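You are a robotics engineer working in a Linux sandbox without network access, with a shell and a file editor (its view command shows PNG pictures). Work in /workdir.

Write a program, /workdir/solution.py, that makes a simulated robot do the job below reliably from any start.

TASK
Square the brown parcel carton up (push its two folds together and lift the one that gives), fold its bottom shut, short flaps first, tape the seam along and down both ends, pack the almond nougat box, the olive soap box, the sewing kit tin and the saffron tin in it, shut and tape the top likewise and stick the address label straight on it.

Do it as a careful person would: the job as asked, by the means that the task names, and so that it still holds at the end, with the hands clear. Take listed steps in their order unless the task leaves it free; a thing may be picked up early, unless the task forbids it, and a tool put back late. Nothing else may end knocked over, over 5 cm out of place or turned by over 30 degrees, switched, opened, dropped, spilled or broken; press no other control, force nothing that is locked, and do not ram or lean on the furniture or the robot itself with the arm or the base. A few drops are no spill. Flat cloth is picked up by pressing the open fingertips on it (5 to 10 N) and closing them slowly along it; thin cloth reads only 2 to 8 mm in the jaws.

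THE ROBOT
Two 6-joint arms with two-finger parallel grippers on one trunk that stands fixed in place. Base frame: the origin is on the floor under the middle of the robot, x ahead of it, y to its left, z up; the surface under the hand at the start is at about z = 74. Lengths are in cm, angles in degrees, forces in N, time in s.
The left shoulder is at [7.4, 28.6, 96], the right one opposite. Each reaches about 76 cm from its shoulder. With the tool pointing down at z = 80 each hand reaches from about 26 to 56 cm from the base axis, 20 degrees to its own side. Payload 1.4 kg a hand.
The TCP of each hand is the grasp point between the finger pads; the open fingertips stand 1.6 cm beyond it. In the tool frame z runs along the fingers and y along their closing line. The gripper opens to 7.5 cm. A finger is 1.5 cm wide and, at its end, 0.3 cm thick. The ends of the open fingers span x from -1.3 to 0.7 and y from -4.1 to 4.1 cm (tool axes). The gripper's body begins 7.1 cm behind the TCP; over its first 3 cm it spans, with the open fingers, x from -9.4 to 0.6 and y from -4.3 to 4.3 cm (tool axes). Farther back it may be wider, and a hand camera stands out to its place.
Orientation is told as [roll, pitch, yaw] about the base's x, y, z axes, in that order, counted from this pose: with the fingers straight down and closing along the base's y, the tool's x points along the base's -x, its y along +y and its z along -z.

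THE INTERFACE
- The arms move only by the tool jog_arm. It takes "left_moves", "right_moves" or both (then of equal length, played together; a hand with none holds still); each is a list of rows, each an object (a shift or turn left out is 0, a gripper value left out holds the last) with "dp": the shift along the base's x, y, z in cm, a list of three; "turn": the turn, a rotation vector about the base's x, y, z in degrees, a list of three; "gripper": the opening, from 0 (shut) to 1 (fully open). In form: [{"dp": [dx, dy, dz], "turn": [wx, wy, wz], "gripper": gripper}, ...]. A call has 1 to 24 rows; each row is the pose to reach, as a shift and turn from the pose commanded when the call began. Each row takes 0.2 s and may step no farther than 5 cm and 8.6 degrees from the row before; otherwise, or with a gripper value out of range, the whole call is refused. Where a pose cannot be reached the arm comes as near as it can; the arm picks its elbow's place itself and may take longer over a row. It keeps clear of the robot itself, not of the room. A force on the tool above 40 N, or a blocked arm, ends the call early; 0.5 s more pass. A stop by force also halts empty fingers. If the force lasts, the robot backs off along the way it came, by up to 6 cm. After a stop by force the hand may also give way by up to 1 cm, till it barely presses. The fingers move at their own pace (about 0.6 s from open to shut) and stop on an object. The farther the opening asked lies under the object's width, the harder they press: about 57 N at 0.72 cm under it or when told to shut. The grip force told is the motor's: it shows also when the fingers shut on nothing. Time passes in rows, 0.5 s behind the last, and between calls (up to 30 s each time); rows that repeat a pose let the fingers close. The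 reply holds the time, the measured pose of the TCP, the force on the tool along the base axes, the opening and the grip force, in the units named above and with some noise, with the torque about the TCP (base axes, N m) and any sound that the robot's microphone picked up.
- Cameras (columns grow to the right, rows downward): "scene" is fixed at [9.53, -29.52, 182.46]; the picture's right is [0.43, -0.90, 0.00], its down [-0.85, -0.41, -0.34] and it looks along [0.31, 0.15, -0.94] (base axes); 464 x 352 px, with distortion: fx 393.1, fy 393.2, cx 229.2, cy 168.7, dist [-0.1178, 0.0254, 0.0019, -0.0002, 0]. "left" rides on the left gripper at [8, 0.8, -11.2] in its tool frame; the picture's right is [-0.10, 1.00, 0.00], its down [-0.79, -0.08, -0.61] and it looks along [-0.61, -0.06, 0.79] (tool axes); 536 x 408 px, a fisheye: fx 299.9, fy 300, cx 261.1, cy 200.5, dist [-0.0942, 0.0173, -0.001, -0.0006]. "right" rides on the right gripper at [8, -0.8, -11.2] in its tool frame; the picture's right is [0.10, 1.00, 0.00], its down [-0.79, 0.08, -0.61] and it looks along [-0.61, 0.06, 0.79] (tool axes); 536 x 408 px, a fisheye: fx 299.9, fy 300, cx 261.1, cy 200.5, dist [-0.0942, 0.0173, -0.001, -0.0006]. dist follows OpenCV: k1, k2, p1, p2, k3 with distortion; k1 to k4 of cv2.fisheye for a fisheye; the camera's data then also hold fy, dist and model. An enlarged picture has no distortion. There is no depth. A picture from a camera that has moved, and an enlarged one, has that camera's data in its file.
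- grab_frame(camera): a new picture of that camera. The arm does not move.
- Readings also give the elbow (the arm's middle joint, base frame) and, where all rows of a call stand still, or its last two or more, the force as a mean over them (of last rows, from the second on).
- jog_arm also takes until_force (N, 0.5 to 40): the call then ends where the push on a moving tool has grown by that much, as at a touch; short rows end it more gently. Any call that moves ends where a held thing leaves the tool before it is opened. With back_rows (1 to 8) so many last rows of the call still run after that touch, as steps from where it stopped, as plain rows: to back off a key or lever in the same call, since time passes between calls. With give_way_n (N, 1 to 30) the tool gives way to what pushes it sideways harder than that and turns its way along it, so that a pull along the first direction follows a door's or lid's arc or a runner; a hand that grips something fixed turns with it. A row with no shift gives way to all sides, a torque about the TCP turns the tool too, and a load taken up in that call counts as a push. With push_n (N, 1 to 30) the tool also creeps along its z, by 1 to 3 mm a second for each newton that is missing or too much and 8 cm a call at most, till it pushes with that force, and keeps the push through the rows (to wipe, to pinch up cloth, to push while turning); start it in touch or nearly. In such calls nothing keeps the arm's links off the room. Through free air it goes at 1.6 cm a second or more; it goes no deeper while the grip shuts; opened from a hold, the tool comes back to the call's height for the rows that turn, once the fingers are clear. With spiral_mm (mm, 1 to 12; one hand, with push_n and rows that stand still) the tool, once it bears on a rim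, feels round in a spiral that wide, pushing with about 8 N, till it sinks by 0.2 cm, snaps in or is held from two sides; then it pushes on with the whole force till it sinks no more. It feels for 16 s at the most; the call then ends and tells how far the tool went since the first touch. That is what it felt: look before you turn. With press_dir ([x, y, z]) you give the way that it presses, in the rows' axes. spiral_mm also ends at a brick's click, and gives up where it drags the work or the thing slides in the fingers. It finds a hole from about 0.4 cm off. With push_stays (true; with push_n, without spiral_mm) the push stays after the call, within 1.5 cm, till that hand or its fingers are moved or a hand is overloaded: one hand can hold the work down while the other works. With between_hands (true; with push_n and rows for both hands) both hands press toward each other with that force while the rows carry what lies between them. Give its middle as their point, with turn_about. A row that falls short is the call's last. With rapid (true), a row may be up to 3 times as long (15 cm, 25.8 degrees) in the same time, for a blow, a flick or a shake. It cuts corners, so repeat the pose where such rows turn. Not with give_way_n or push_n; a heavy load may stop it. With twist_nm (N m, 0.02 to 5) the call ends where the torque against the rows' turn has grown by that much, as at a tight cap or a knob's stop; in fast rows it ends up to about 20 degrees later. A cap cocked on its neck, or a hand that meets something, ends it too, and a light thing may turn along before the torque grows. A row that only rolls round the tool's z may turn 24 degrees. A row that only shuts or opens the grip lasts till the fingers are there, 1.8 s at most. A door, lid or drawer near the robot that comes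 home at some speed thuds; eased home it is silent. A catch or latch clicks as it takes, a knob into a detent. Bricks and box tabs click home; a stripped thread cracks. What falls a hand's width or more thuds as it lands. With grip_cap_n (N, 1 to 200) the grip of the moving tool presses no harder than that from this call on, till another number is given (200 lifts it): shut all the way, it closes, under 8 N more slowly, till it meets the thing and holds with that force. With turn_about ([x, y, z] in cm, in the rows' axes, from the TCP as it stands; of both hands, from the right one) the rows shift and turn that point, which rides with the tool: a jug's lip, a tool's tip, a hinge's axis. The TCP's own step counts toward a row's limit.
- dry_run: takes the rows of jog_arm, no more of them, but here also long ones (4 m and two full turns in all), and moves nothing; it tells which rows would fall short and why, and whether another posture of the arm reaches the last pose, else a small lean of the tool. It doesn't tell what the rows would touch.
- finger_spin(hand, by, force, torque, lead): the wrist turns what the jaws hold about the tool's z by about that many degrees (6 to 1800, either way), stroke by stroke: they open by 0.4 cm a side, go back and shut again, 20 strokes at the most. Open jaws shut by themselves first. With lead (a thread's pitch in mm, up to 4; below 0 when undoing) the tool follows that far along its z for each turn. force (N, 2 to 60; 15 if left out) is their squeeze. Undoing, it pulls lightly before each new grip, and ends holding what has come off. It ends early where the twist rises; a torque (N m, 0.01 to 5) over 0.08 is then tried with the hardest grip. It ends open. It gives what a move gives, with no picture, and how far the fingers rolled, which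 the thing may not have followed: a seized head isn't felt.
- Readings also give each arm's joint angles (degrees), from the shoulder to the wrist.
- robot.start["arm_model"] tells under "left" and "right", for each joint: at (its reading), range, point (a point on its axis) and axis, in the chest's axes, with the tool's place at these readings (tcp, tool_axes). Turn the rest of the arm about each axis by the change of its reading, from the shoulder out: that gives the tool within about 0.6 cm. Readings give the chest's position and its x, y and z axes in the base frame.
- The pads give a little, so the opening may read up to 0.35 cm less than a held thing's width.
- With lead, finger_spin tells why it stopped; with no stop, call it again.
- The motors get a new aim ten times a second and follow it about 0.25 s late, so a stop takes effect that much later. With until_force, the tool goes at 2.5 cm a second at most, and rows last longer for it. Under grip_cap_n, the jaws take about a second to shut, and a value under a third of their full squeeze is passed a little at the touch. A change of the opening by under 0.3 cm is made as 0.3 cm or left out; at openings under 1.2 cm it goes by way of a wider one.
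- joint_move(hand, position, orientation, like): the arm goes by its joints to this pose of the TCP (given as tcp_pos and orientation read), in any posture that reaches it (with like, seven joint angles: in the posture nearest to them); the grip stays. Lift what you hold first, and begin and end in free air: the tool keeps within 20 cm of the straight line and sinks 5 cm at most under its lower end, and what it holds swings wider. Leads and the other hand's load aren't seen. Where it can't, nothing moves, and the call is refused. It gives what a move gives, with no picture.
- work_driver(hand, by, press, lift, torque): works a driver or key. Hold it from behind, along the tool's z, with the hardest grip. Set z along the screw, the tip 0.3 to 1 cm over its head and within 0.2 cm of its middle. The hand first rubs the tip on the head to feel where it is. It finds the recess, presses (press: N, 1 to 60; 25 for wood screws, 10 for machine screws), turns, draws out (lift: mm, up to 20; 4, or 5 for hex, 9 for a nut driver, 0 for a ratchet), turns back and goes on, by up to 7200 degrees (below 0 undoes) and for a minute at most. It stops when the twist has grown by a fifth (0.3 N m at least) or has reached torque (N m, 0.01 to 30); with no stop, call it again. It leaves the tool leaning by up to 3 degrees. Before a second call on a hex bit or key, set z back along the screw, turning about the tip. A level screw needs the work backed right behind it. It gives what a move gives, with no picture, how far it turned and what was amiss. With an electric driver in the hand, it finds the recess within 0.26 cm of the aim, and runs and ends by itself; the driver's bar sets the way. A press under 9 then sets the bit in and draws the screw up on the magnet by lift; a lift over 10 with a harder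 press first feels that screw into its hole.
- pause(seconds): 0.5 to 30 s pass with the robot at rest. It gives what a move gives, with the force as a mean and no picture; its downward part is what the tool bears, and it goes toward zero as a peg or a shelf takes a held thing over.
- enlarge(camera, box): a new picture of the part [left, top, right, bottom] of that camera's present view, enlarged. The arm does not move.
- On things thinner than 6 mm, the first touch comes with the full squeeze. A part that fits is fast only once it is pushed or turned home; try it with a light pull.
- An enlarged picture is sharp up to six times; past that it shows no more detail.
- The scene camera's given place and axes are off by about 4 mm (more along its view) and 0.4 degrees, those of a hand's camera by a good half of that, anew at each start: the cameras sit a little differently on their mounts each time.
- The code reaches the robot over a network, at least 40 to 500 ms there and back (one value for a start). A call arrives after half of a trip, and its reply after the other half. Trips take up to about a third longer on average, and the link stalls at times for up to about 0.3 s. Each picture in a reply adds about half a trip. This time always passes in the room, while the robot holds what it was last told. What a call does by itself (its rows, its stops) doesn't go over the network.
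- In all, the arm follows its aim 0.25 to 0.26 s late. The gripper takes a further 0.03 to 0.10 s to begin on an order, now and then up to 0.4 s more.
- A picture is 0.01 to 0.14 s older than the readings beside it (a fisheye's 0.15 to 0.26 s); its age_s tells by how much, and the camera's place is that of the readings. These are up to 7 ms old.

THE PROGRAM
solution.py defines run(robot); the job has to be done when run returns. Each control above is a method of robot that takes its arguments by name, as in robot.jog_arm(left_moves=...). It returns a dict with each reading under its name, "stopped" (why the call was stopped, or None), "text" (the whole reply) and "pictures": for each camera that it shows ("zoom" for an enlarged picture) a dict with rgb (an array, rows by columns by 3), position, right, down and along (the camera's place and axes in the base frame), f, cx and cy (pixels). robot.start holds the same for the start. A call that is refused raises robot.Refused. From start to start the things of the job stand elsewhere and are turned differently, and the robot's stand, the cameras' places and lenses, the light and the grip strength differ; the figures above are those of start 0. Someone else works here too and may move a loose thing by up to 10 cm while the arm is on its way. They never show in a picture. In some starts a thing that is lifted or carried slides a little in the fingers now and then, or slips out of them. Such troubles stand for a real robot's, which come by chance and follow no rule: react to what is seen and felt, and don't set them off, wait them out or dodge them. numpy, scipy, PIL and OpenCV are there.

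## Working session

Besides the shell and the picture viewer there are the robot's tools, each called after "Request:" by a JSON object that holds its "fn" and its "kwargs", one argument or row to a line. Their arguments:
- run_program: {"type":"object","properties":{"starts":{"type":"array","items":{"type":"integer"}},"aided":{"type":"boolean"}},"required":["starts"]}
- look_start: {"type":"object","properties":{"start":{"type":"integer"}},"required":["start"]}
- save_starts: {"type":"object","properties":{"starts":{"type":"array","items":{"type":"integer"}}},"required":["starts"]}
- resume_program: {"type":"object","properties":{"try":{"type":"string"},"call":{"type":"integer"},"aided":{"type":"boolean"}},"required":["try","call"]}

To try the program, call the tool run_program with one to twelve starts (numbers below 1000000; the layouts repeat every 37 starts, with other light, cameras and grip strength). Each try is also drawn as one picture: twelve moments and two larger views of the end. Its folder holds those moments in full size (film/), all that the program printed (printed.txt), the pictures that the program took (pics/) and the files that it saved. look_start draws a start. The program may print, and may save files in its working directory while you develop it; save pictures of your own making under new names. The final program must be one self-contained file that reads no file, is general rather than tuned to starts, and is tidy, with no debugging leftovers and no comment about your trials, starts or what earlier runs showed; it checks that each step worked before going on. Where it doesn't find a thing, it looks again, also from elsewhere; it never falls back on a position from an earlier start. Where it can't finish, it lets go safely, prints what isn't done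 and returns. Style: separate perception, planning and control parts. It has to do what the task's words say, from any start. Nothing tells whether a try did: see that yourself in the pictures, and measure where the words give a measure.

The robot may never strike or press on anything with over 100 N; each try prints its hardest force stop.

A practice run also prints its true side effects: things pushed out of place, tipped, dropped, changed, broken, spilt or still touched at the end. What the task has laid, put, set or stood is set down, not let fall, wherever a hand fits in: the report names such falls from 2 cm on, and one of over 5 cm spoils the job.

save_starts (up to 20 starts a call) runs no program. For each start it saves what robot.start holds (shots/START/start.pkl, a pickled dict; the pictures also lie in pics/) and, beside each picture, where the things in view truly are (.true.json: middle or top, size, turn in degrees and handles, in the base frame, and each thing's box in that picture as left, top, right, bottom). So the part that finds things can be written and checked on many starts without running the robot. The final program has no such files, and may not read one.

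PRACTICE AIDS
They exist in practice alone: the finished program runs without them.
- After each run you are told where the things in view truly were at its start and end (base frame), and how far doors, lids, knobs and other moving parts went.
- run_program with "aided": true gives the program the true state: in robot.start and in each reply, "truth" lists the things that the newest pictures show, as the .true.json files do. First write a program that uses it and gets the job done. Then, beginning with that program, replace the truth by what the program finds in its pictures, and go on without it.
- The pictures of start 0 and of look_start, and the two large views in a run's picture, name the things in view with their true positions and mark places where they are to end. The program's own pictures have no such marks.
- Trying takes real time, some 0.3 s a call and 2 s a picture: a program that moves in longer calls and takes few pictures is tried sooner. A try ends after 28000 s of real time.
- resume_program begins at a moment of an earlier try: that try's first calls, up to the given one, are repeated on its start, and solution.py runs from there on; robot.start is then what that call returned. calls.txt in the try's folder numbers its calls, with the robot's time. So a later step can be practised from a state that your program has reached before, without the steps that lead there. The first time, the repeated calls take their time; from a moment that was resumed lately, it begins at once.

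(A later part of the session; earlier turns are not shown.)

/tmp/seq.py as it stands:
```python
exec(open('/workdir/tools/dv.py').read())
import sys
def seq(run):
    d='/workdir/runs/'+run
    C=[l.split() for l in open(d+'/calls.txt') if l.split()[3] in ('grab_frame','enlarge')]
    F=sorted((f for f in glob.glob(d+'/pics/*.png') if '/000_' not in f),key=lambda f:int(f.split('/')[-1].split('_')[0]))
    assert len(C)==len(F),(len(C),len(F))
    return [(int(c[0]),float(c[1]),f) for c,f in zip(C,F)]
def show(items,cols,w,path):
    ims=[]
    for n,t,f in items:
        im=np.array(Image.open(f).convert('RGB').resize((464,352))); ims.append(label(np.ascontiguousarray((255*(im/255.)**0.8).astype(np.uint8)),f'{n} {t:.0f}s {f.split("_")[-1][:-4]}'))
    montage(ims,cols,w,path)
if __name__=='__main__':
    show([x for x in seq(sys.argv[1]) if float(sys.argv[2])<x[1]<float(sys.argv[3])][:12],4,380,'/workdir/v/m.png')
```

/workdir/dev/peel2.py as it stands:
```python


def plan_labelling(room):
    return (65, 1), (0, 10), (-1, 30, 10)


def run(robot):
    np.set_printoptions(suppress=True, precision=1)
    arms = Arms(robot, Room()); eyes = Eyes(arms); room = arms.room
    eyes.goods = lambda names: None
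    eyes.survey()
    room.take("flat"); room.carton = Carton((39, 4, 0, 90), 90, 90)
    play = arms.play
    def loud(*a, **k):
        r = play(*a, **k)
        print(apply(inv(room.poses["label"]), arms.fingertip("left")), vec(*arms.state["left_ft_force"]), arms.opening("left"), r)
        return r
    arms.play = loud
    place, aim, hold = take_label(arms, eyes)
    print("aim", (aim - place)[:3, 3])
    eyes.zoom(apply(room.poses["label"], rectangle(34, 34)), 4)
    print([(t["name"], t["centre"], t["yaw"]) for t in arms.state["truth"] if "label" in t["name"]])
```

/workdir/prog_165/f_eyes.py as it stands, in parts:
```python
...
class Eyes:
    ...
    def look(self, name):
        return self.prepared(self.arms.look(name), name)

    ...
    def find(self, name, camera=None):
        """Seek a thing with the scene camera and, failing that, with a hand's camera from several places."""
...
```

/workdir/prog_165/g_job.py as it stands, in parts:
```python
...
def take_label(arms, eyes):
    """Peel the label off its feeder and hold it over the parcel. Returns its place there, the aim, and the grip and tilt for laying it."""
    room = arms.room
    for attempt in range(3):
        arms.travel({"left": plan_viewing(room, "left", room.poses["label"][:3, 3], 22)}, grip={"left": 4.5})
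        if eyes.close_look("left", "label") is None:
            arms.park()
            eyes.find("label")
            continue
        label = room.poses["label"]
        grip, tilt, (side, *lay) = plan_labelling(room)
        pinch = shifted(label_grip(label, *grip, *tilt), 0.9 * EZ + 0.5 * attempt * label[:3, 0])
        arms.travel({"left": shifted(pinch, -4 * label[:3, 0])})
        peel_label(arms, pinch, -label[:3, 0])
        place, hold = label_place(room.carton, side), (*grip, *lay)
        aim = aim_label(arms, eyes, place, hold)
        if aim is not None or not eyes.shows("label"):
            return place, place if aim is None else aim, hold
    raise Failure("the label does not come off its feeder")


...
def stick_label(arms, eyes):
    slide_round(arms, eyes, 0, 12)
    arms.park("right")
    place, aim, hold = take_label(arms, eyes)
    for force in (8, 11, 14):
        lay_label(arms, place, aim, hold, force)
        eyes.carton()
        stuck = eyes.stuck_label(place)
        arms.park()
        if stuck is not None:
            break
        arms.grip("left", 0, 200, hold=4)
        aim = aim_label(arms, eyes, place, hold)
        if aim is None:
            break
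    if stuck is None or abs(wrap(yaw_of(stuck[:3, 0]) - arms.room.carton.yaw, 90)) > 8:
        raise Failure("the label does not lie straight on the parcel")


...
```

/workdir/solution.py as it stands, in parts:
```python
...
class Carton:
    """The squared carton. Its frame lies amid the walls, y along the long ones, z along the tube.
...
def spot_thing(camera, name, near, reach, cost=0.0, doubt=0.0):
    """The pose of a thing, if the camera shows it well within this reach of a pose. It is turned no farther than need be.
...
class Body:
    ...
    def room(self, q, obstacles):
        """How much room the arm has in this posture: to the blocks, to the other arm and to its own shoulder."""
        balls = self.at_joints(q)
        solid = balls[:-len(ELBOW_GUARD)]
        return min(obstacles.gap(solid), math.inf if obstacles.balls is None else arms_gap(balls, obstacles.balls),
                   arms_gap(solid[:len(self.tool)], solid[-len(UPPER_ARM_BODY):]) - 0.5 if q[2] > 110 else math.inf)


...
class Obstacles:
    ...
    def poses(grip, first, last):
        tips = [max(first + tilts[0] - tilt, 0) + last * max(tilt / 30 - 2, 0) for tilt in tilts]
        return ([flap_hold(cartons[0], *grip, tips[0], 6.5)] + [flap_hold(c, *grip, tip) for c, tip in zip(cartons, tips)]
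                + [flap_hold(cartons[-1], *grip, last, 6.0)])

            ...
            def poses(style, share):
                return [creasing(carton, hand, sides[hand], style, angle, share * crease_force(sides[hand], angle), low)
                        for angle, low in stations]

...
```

View /workdir/v/m.png

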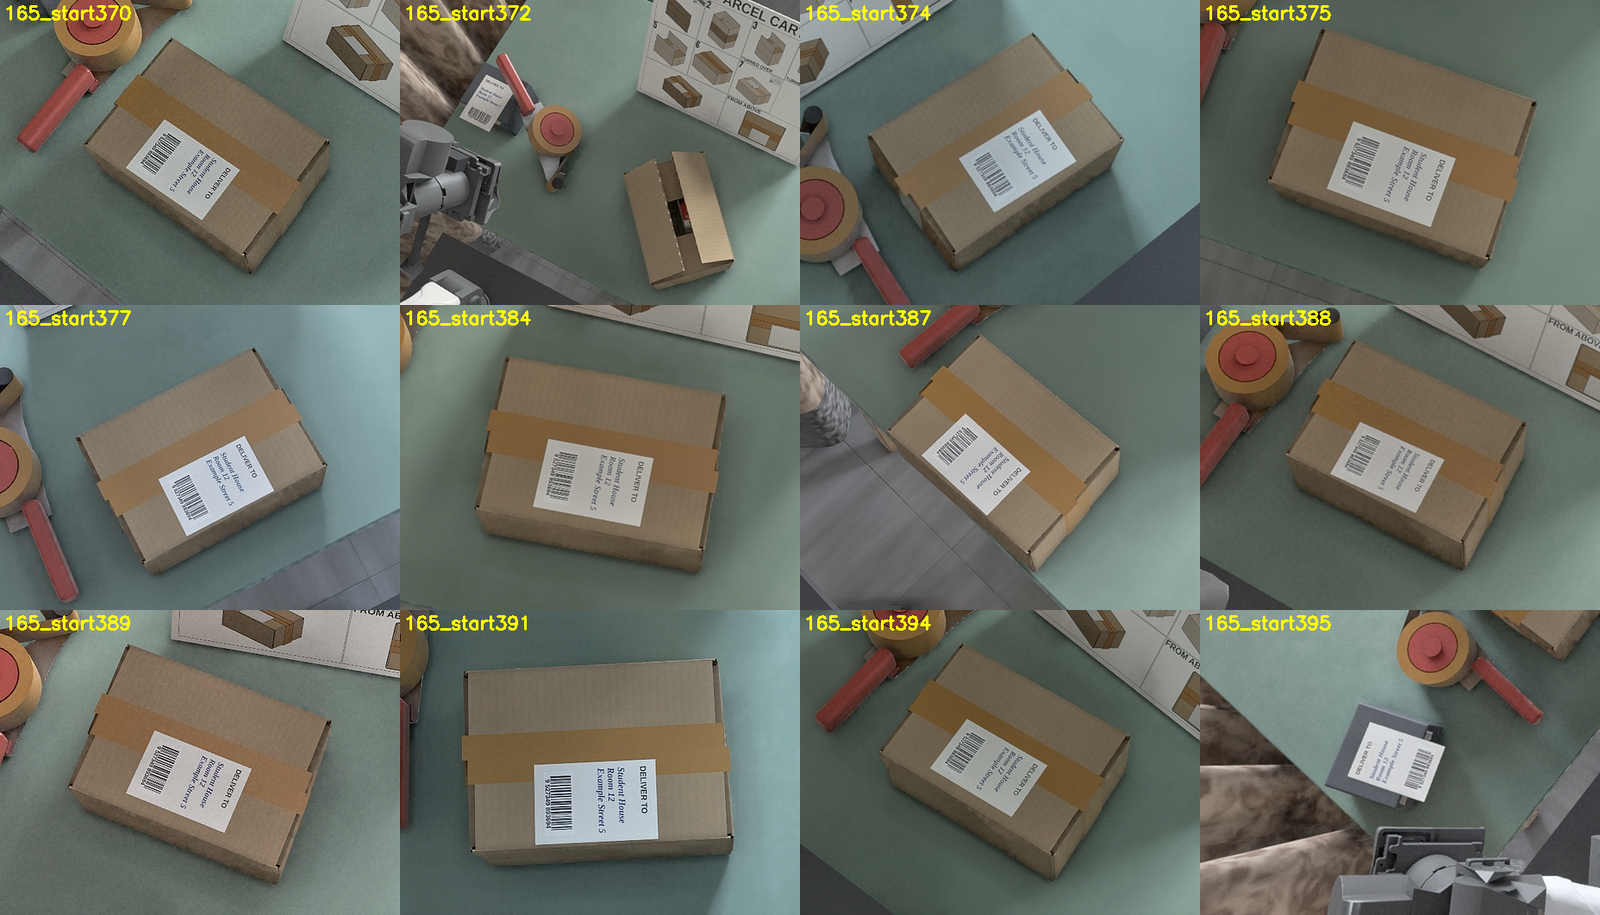

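```bash
cd /workdir; export OMP_NUM_THREADS=1 OPENBLAS_NUM_THREADS=1; cat > /tmp/s3.py <<'E'
exec(open('/tmp/seq.py').read().split("if __name__")[0])
a=seq('165_start395'); items=[x for x in a if x[0] in (428,432)]
print([x[2] for x in items])
for s in (375,387,389,394):
    F=sorted(glob.glob(f'/workdir/runs/165_start{s}/film/*.png')); items+=[(s,0,F[0]),(s,1,F[-1])]
show(items,4,400,'/workdir/v/m.png')
for s in (372,384,387):
    print(s,[(x[0],x[2].split('_')[-1][0]) for x in seq(f'165_start{s}') if x[0]>100])
E
python /tmp/s3.py; awk 'NF>4' runs/165_start387/calls.txt | head -12; ls runs/165_start395/pics | tail -8; sed -n 250,312p prog/c_see.py; grep -n "def plan_viewing" -A14 prog/d_*.py
```

```text
['/workdir/runs/165_start395/pics/483_left.png', '/workdir/runs/165_start395/pics/487_left.png']
372 [(108, 'z'), (121, 'z'), (132, 'z'), (143, 'z'), (152, 'z'), (154, 'l'), (156, 'l'), (162, 'l'), (163, 'l'), (169, 'z'), (171, 'l'), (172, 'z'), (181, 'z'), (183, 'z'), (185, 'z'), (204, 'z'), (207, 'l'), (208, 'r'), (211, 'z'), (213, 'l'), (215, 'z'), (217, 'l'), (219, 'l'), (222, 'l'), (224, 'z'), (226, 'l'), (228, 'l'), (231, 'l'), (233, 'z'), (235, 'l'), (237, 'l'), (240, 'l'), (242, 'z'), (244, 'l'), (246, 'l'), (249, 'l'), (251, 'z'), (253, 'l'), (255, 'l'), (270, 'z'), (282, 'z'), (284, 'r'), (286, 'r'), (295, 'r'), (298, 'r'), (300, 'r'), (308, 'r'), (310, 'r'), (312, 'r'), (319, 'r'), (323, 'r'), (325, 'r'), (332, 'r'), (335, 'z'), (344, 'z'), (353, 'z'), (368, 'z'), (380, 'z'), (393, 'z'), (401, 'z'), (403, 'l'), (405, 'z'), (407, 'l'), (409, 'l'), (412, 'l'), (414, 'z'), (416, 'l'), (418, 'l'), (421, 'l'), (423, 'z'), (425, 'l'), (427, 'l'), (430, 'l'), (432, 'z'), (434, 'l'), (436, 'l'), (439, 'l'), (441, 'z'), (443, 'l'), (445, 'l')]
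384 [(102, 'z'), (112, 'z'), (126, 'z'), (137, 'z'), (148, 'z'), (157, 'z'), (159, 'l'), (161, 'l'), (167, 'l'), (168, 'l'), (174, 'z'), (176, 'l'), (177, 'z'), (186, 'z'), (188, 'z'), (190, 'z'), (205, 'l'), (208, 'l'), (215, 'z'), (218, 'l'), (221, 'z'), (222, 'z'), (224, 'l'), (226, 'l'), (232, 'l'), (233, 'l'), (239, 'z'), (241, 'l'), (242, 'z'), (251, 'z'), (253, 'z'), (255, 'z'), (270, 'l'), (277, 'z'), (280, 'l'), (283, 'z'), (284, 'z'), (286, 'l'), (288, 'l'), (294, 'l'), (295, 'l'), (301, 'z'), (303, 'l'), (304, 'z'), (313, 'z'), (315, 'z'), (317, 'z'), (336, 'z'), (339, 'l'), (340, 'r'), (343, 'z'), (346, 'l'), (348, 'l'), (358, 'z'), (361, 'l'), (363, 'l'), (369, 'l'), (370, 'l'), (376, 'l'), (383, 'z'), (391, 'z'), (404, 'z'), (417, 'z'), (424, 'z'), (426, 'r'), (428, 'r'), (435, 'r'), (437, 'r'), (439, 'r'), (447, 'r'), (450, 'r'), (452, 'r'), (459, 'r'), (461, 'r'), (463, 'r'), (470, 'r'), (473, 'z'), (483, 'z'), (494, 'z'), (504, 'z'), (514, 'z'), (521, 'z'), (535, 'z'), (547, 'z'), (560, 'z'), (568, 'z'), (570, 'l'), (572, 'l'), (578, 'l'), (579, 'l'), (585, 'z'), (587, 'l'), (588, 'z'), (597, 'z'), (599, 'z'), (601, 'z'), (616, 'l'), (623, 'z'), (626, 'l'), (627, 'r'), (630, 'z'), (636, 'z'), (638, 'l'), (646, 'z'), (663, 'z'), (664, 'z')]
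387 [(106, 'z'), (119, 'z'), (129, 'z'), (140, 'z'), (147, 'z'), (156, 'z'), (158, 'l'), (160, 'l'), (166, 'l'), (167, 'l'), (173, 'z'), (175, 'l'), (176, 'z'), (185, 'z'), (187, 'z'), (189, 'z'), (204, 'l'), (212, 'z'), (215, 'l'), (216, 'r'), (219, 'z'), (227, 'z'), (240, 'z'), (242, 'r'), (244, 'r'), (252, 'r'), (255, 'r'), (257, 'r'), (265, 'r'), (268, 'r'), (270, 'z'), (272, 'r'), (274, 'r'), (282, 'r'), (286, 'r'), (288, 'r'), (294, 'r'), (299, 'z'), (301, 'r'), (303, 'r'), (305, 'z'), (307, 'r'), (309, 'r'), (317, 'r'), (320, 'z'), (329, 'z'), (338, 'z'), (353, 'z'), (365, 'z'), (378, 'z'), (386, 'z'), (388, 'l'), (390, 'l'), (396, 'l'), (397, 'l'), (403, 'z'), (405, 'l'), (406, 'z'), (415, 'z'), (417, 'z'), (419, 'z'), (434, 'l'), (441, 'z'), (444, 'l'), (445, 'r'), (448, 'z'), (455, 'z'), (457, 'l'), (464, 'z'), (480, 'z'), (481, 'z')]
487_left.json
487_left.png
489_zoom.json
489_zoom.png
491_left.json
491_left.png
493_zoom.json
493_zoom.png
GUN_SHADES = (RED_PART, TAPE_PART, TAPE_PART, dict(TAPE_PART, grey=-0.3), RED_PART, RED_PART, STEEL_PART)
CARD_COLOURS = dict(card=1.0, orange=0.0, yellow=0.7, grey=-0.6)

# A thing's parts, the height of its middle, what the colours are worth to it, its farthest turn and its least contrast
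Look = collections.namedtuple("Look", "parts height colours turn contrast")
LOOKS = {"flat": Look(rectangle(WALL + 2 * FLAP, FLAT, 0.6)[None], 0.0, CARD_COLOURS, 48, 0.5),
         "gun": Look(GUN_PARTS, GUN_HEIGHT / 2, GUN_COLOURS, 48, 0.55),
         "upturned": Look(UPTURNED_PARTS, GUN_HEIGHT / 2, GUN_COLOURS, 48, 0.55),
         "gun handle": Look(GUN_PARTS[:1], GUN_HEIGHT / 2, dict(red=1.0), 42, 0.5),
         "on edge": Look(GUN_PARTS, GUN_LAYS["on edge"][2, 3], dict(GUN_COLOURS, table=-0.5), 48, 0.4),
         "on edge handle": Look(GUN_PARTS[:1], GUN_LAYS["on edge"][2, 3], dict(red=1.0), 42, 0.5),
         "upturned handle": Look(UPTURNED_PARTS[:1], GUN_HEIGHT / 2 - 0.2, dict(red=1.0), 42, 0.5),
         "label": Look(rectangle(*LABEL)[None], FEEDER_HEIGHT, dict(grey=1.0, blue=0.0), 48, 0.15),
         "stuck": Look(rectangle(*LABEL)[None], 2 * TOP, dict(grey=1.0, blue=0.5), 90, 0.45),
         **{name: Look(box_faces(*GOODS[name]), GOODS[name][2] / 2, {"grey": 0.1, "card": -0.5, "orange": -0.5, colour: 1.5}, 90, 0.3)
            for name, colour in ((NOUGAT, "yellow"), (SOAP, "green"), (SEWING, "blue"), (SAFFRON, "red"))}}


def thing_evidence(plan, name):
    """The label is white on a dark feeder, and the goods are printed in bright colours."""
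    evidence = plan.evidence(**LOOKS[name].colours)
    if name not in (*GOODS, "label"):
        return evidence
    bare = plan.seen & (plan.colours["table"] > 0.7)
    bright = np.log((plan.light + 1) / (np.percentile(plan.light[bare], 35) if bare.sum() > 30 else 80))
    if name == "label":
        return plan.seen * np.minimum(evidence + 1 - plan.sure, np.clip(4 * bright, -1, 1)).astype(np.float32)
    return (evidence * np.where(evidence > 0, np.clip(2.5 * bright + 1.6, 0, 1), 1)).astype(np.float32)


def seek_thing(camera, name, near, reach, cost=0.0, turned=None):
    """The likeliest pose of a thing within this reach (along x, along y) of a pose, and with the same side up."""
    parts, height, _, usual, _ = LOOKS[name]
    plan = Plan(camera, pose((*near[:2, 3], TABLE + max(height, 0.6))), vec(*reach) + np.abs(parts).max(), 0.6 if name == "flat" else 0.3)
    yaw = yaw_of(near[:3, 0])
    lay = pose(R=rot(EZ, -yaw) @ near[:3, :3])
    turns = [turn for turn in range(-180, 181, 6) if abs(turn + yaw * (name in ("flat", "label"))) <= (turned or usual)]
    x, y, yaw = locate(plan, lambda v: apply(level(*v[:2], TABLE + height, v[2]) @ lay, parts), vec(*near[:2, 3], yaw), turns,
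                       thing_evidence(plan, name), cost)
    return level(x, y, TABLE + height, yaw) @ lay


def fit_thing(camera, name, near, focus=None):
    """The exact pose of a thing that lies near this one, the share of it in sight, and how well that stands out.

    With a focus, a point of the thing, only the part around that point counts."""
    parts, pivot = apply(near, LOOKS[name].parts), near[:3, 3] if focus is None else apply(near, focus)
    top, cell = parts[..., 2].max(), 0.16 if name in ("flat", "gun") else 0.08
    plan = plan_around(camera, parts, top, cell) if focus is None else Plan(camera, pose((*pivot[:2], top)), 6, 0.08)
    evidence = thing_evidence(plan, name)

    def motion(values):
        return shifted(turn_about(pivot, EZ, values[2]), (*values[:2], 0))

    moved = motion(climb(lambda values: plan.score(apply(motion(values), parts), [evidence], 0.25), (0, 0, 0), (0.6, 0.6, 3), 4))
    return moved @ near, *plan.match(apply(moved, parts), evidence)


def lightness(camera, name, T):
    """How light a good's top is against the table around it."""
    width, length, height = GOODS[name]
    plan = Plan(camera, T @ pose((0, 0, height / 2)), (width / 2 + 3, length / 2 + 3), 0.2)
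    top = plan.seen & (plan.draw(apply(T, [rectangle(width - 1, length - 1, height / 2)])) > 0)
prog/d_strokes.py:25:def plan_viewing(room, hand, target, distance, pitch=65, bearing=None):
prog/d_strokes.py-26-    """A pose for looking at the target that the arm can take, from as near this pitch and bearing as may be."""
prog/d_strokes.py-27-    obstacles = Obstacles(room.blocks())
prog/d_strokes.py-28-    bearing = yaw_of(target - ARM_FOOT[hand]) if bearing is None else bearing
prog/d_strokes.py-29-    options = [(abs(turn) / 60 + abs(steeper) / 30 + abs(pan) / 50, (bearing + turn, pitch + steeper, pan))
prog/d_strokes.py-30-               for turn in (0, -15, 15, -30, 30, -45, 45) for steeper in (0, -10, 10, -20, -30) for pan in (0, -20, 20, -40, 40)]
prog/d_strokes.py-31-    return viewing(target, distance, *best_of(Body(hand, 7.5), options, lambda view: [(viewing(target, distance, *view), obstacles)], 2.5)[0])
prog/d_strokes.py-32-
prog/d_strokes.py-33-
prog/d_strokes.py-34-def plan_inspection(room, hand, balls, count=7):
prog/d_strokes.py-35-    """Poses in postures as unlike as may be, in the order of a short tour, from which a hand's camera sees the flat carton."""
prog/d_strokes.py-36-    target, body = room.poses["flat"][:3, 3], Body(hand)
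prog/d_strokes.py-37-    obstacles = Obstacles(room.blocks() + [span((20, -90, 60), (120, 90, TABLE + 4))], balls)
prog/d_strokes.py-38-    postures = []
prog/d_strokes.py-39-    for turn, pitch, distance, roll in itertools.product(range(-90, 91, 15), (42, 55, 70, 84), (27, 34, 43), range(-120, 121, 20)):
```

View /workdir/v/m.png

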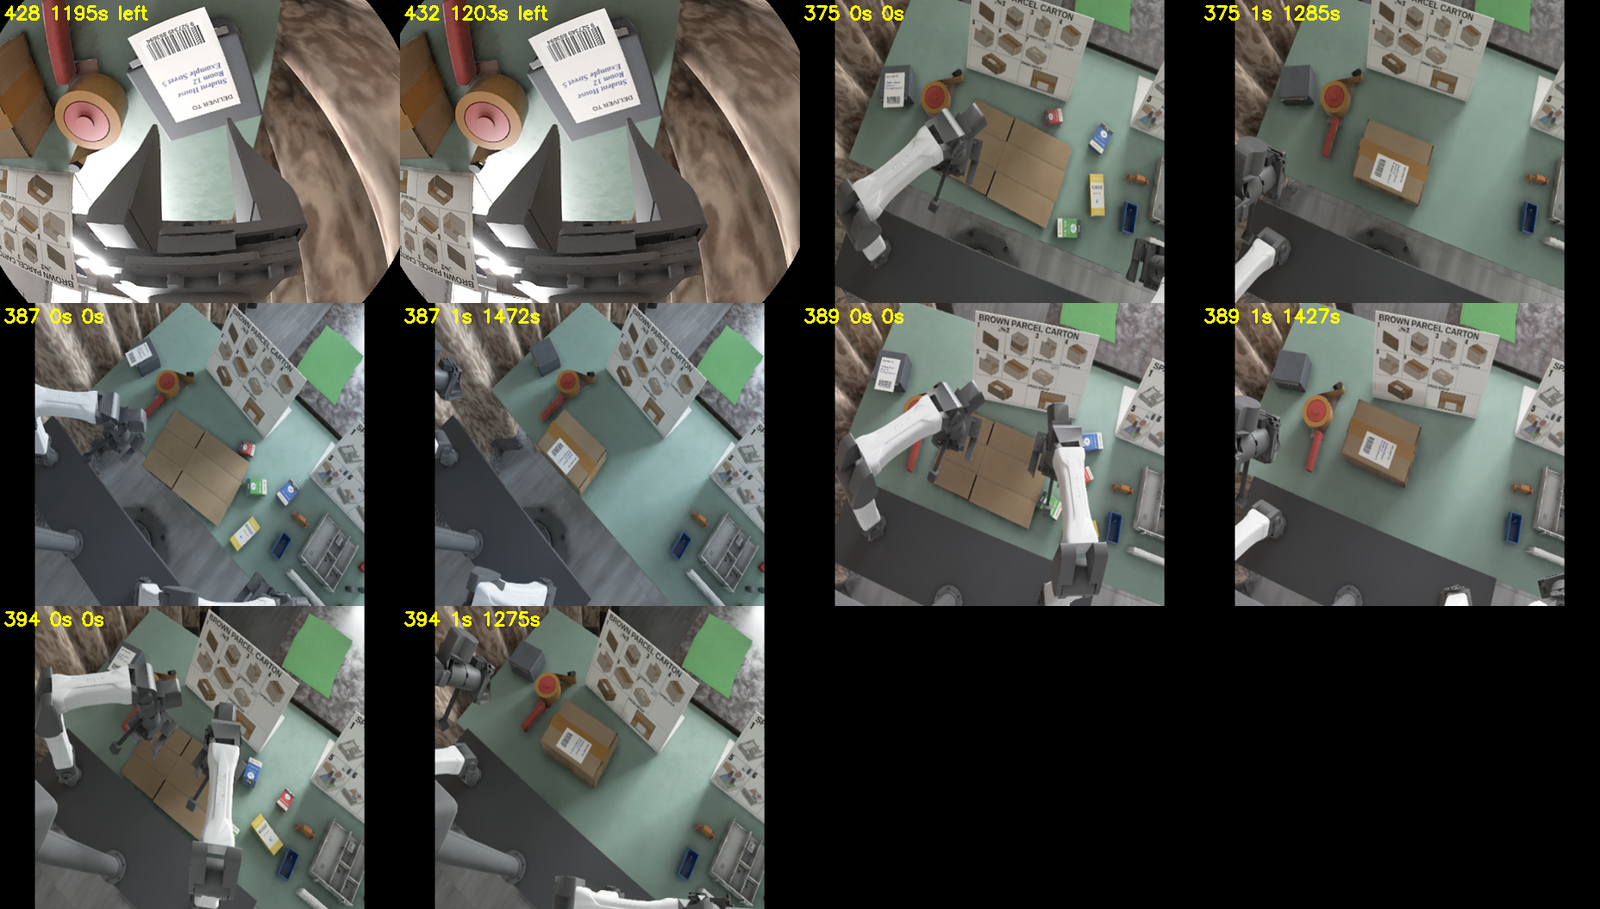

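```bash
cd /workdir; python - <<'E'
p='prog/g_job.py'; s=open(p).read()
a='''            eyes.find("label")
            continue
'''
assert s.count(a)==1
open(p,'w').write(s.replace(a,'''            eyes.find("label")
'''))
s=open('dev/peel2.py').read()
s=s[s.index('def run'):].replace('Carton((39, 4, 0, 90)','Carton((41, 5, 0, 90)')
s=s.replace('    place, aim, hold = take_label','''    look = eyes.close_look
    def close_look(hand, name):
        print("close look finds it:", spot_thing(eyes.look(hand), name, room.poses[name], (12, 12), 0.3, 0.15) is not None, "(result withheld)")
    eyes.close_look = close_look
    place, aim, hold = take_label''')
open('dev/peel3.py','w').write('\n\n'+s+'    raise RuntimeError("end of the label test")\n')
E
echo "" | ./build.sh; cp solution.py final_166.py; diff final_165.py final_166.py; sed -n 59,74p prog/f_eyes.py; echo "" | ./build.sh dev/peel3.py
```

```text
2989d2988
<             continue
    def find(self, name, camera=None):
        """Seek a thing with the scene camera and, failing that, with a hand's camera from several places."""
        hand, (near, reach) = HAUNTS[name][0], self.haunt(name)
        camera = camera or self.zoom(apply(near, rectangle(*2 * vec(*reach) + np.abs(LOOKS[name].parts).max())), 8)
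        spot = spot_gun if name == "gun" and self.room.gun_home is not None else spot_thing
        found = spot(camera, name, near, reach)
        if found is None and spot is spot_gun:
            found = spot(self.look("scene"), name, level(44, 10, TABLE, 0), (26, 40))
        if found is not None:
            return self.note(name, found)
        for shift in ((0, 0), *CORNERS / 2):
            target = near[:3, 3] + (*np.multiply(shift, reach), 3)
            found = spot(self.look_at(hand, target, 38 if name == "gun" else 30), name, pose(target), (14, 14))
            if found is not None:
                return self.note(name, found)
        raise Failure(f"the {name} is nowhere to be seen")
```

Request:
{"fn": "run_program", "kwargs": {
  "starts": [395],
  "aided": true
}}

```text
start 395: the program crashed; ended at 152 s after 72 calls; force stops 0; side effects: parcel label is still touched; picture: runs/166_start395/film.png
truly, at the start (base frame, cm): almond nougat box middle [54.5, -29.9, 75.3], turned -53.0 degrees; brown parcel carton inside top [28.3, -0.3, 82.8], turned -86.0 degrees; olive soap box middle [36.2, -36.9, 75.7], turned 11.0 degrees; sewing kit tin middle [56.4, -43.0, 75.2], turned -67.0 degrees; saffron tin middle [27.4, -35.0, 75.2], turned -95.0 degrees; address label middle [39.7, 41.5, 81.5], turned -69.0 degrees; brown parcel carton left bottom flap middle [23.6, 2.9, 74.9], turned to 0.0 degrees (shut 90.0, open 0.0); brown parcel carton left wall middle [32.5, 3.5, 74.9], turned to 2.0 degrees (shut 90.0, open 0.0); brown parcel carton front bottom flap middle [23.4, -0.6, 74.2], turned to 0.0 degrees (shut 90.0, open 0.0); brown parcel carton left top flap middle [41.5, 4.2, 74.9], turned to 0.0 degrees (shut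 90.0, open 0.0); brown parcel carton back bottom flap middle [24.6, -17.6, 75.2], turned to 0.0 degrees (shut 90.0, open 0.0); brown parcel carton back wall middle [34.0, -16.9, 75.2], turned to 178.0 degrees (shut 90.0, open 0.0); brown parcel carton front top flap middle [42.1, 0.7, 74.2], turned to 0.0 degrees (shut 90.0, open 0.0); brown parcel carton back top flap middle [43.4, -16.2, 75.2], turned to 0.0 degrees (shut 90.0, open 0.0); red tape gun middle [43.4, 26.1, 76.9], turned -3.0 degrees; softener insert middle [37.5, -53.6, 75.9], turned -87.0 degrees
truly, at the end (base frame, cm): brown parcel carton middle [32.8, 0.0, 74.2], turned -86.0 degrees; almond nougat box middle [54.5, -29.9, 75.3], turned -53.0 degrees; brown parcel carton inside top [28.3, -0.3, 82.8], turned -86.0 degrees; olive soap box middle [36.2, -36.9, 75.7], turned 11.0 degrees; sewing kit tin middle [56.4, -43.0, 75.2], turned -67.0 degrees; saffron tin middle [27.4, -35.0, 75.2], turned -95.0 degrees; address label middle [36.4, 2.6, 92.4], turned -176.0 degrees; brown parcel carton left wall middle [32.5, 3.5, 74.9], turned to 2.0 degrees (shut 90.0, open 0.0); brown parcel carton left top flap middle [41.5, 4.2, 74.9], turned to 0.0 degrees (shut 90.0, open 0.0); brown parcel carton front top flap middle [42.1, 0.7, 74.2], turned to 0.0 degrees (shut 90.0, open 0.0); brown parcel carton left bottom flap middle [23.6, 2.9, 74.9], turned to 0.0 degrees (shut 90.0, open 0.0); brown parcel carton front bottom flap middle [23.4, -0.6, 74.2], turned to 0.0 degrees (shut 90.0, open 0.0); red tape gun middle [43.4, 26.1, 76.9], turned -3.0 degrees; brown parcel carton back wall middle [34.0, -16.9, 75.2], turned to 178.0 degrees (shut 90.0, open 0.0); brown parcel carton back top flap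 middle [43.4, -16.2, 75.2], turned to 0.0 degrees (shut 90.0, open 0.0); brown parcel carton back bottom flap middle [24.6, -17.6, 75.2], turned to 0.0 degrees (shut 90.0, open 0.0)
truly, parts that move: brown parcel carton left bottom flap turns from 90 (shut) to 0 (open) degrees: 0 at the start, 0 to 0 on the way, 0 at the end; brown parcel carton left wall turns from 90 (shut) to 0 (open) degrees: 2 at the start, 2 to 2 on the way, 2 at the end; brown parcel carton front bottom flap turns from 90 (shut) to 0 (open) degrees: 0 at the start, 0 to 0 on the way, 0 at the end; brown parcel carton left top flap turns from 90 (shut) to 0 (open) degrees: 0 at the start, 0 to 0 on the way, 0 at the end; brown parcel carton back bottom flap turns from 90 (shut) to 0 (open) degrees: 0 at the start, 0 to 0 on the way, 0 at the end; brown parcel carton back wall turns from 90 (shut) to 0 (open) degrees: 178 at the start, 178 to 178 on the way, 178 at the end; brown parcel carton front top flap turns from 90 (shut) to 0 (open) degrees: 0 at the start, 0 to 0 on the way, 0 at the end; brown parcel carton back top flap turns from 90 (shut) to 0 (open) degrees: 0 at the start, 0 to 0 on the way, 0 at the end
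[ 0.5 -0.2  8.4] [-5.5 -0.7 -0.8] 4.46 None
close look finds it: True (result withheld)
[-16.5   5.3  23.5] [0.8 0.  1.8] 4.46 None
[-8.2 -0.5  0.9] [0.3 0.4 1.6] 4.46 None
[-4.4 -0.5  0.9] [-1.2 -0.1  1.1] 4.46 None
[-3.8 -0.5  1.7] [ 0.2 -0.9  3. ] 0.02 None
[-5.3 -0.2  3.8] [-0.4  0.8 -2.5] 0.02 None
[-4.3 -0.5 11.7] [ 0.1 -1.1 -1.2] 0.02 None
[-15.5 -31.9  13.6] [-0.2  0.2  0.2] 0.02 None
aim [ 0.9 -0.1  0. ]
[('address label', [36.4, 2.6, 92.4], -176.0)]
Traceback (most recent call last):
  File "solution.py", line 3089, in run
    raise RuntimeError("end of the label test")
RuntimeError: end of the label test
```

```bash
cd /workdir; cp final_165.py solution.py; export OMP_NUM_THREADS=1 OPENBLAS_NUM_THREADS=1; cat > /tmp/s4.py <<'E'
exec(open('/tmp/seq.py').read().split("if __name__")[0])
pick=lambda s,ns:[x for x in seq(f'165_start{s}') if x[0] in ns]
items=pick(372,(185,204,211))+seq('166_start395')[-2:]+pick(384,(190,215,277,336,343))+pick(387,(268,270,294,299,305))
show(items,5,340,'/workdir/v/m.png')
E
python /tmp/s4.py
```

```text
(no output)
```

View /workdir/v/m.png

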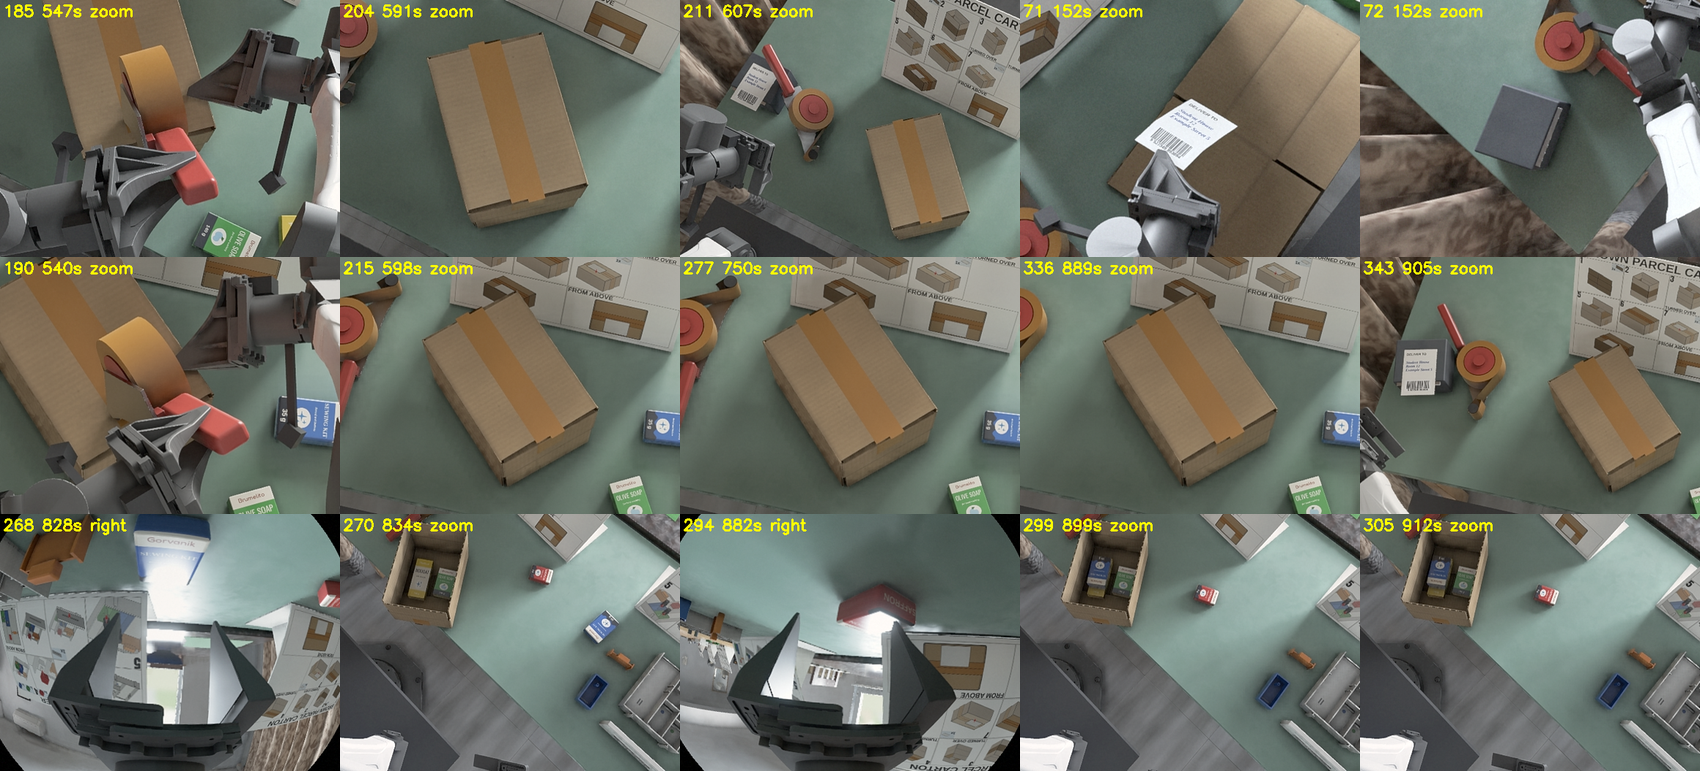

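```bash
cd /workdir; cp final_166.py solution.py; python3 -m py_compile solution.py && echo compiles; diff final_165.py solution.py; grep -c "truth\|pickle\|open(\|label test" solution.py; grep -c "^def run" solution.py; grep -n "def take_label" -A17 solution.py
```

```text
compiles
2989d2988
<             continue
0
1
2981:def take_label(arms, eyes):
2982-    """Peel the label off its feeder and hold it over the parcel. Returns its place there, the aim, and the grip and tilt for laying it."""
2983-    room = arms.room
2984-    for attempt in range(3):
2985-        arms.travel({"left": plan_viewing(room, "left", room.poses["label"][:3, 3], 22)}, grip={"left": 4.5})
2986-        if eyes.close_look("left", "label") is None:
2987-            arms.park()
2988-            eyes.find("label")
2989-        label = room.poses["label"]
2990-        grip, tilt, (side, *lay) = plan_labelling(room)
2991-        pinch = shifted(label_grip(label, *grip, *tilt), 0.9 * EZ + 0.5 * attempt * label[:3, 0])
2992-        arms.travel({"left": shifted(pinch, -4 * label[:3, 0])})
2993-        peel_label(arms, pinch, -label[:3, 0])
2994-        place, hold = label_place(room.carton, side), (*grip, *lay)
2995-        aim = aim_label(arms, eyes, place, hold)
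2996-        if aim is not None or not eyes.shows("label"):
2997-            return place, place if aim is None else aim, hold
2998-    raise Failure("the label does not come off its feeder")
```

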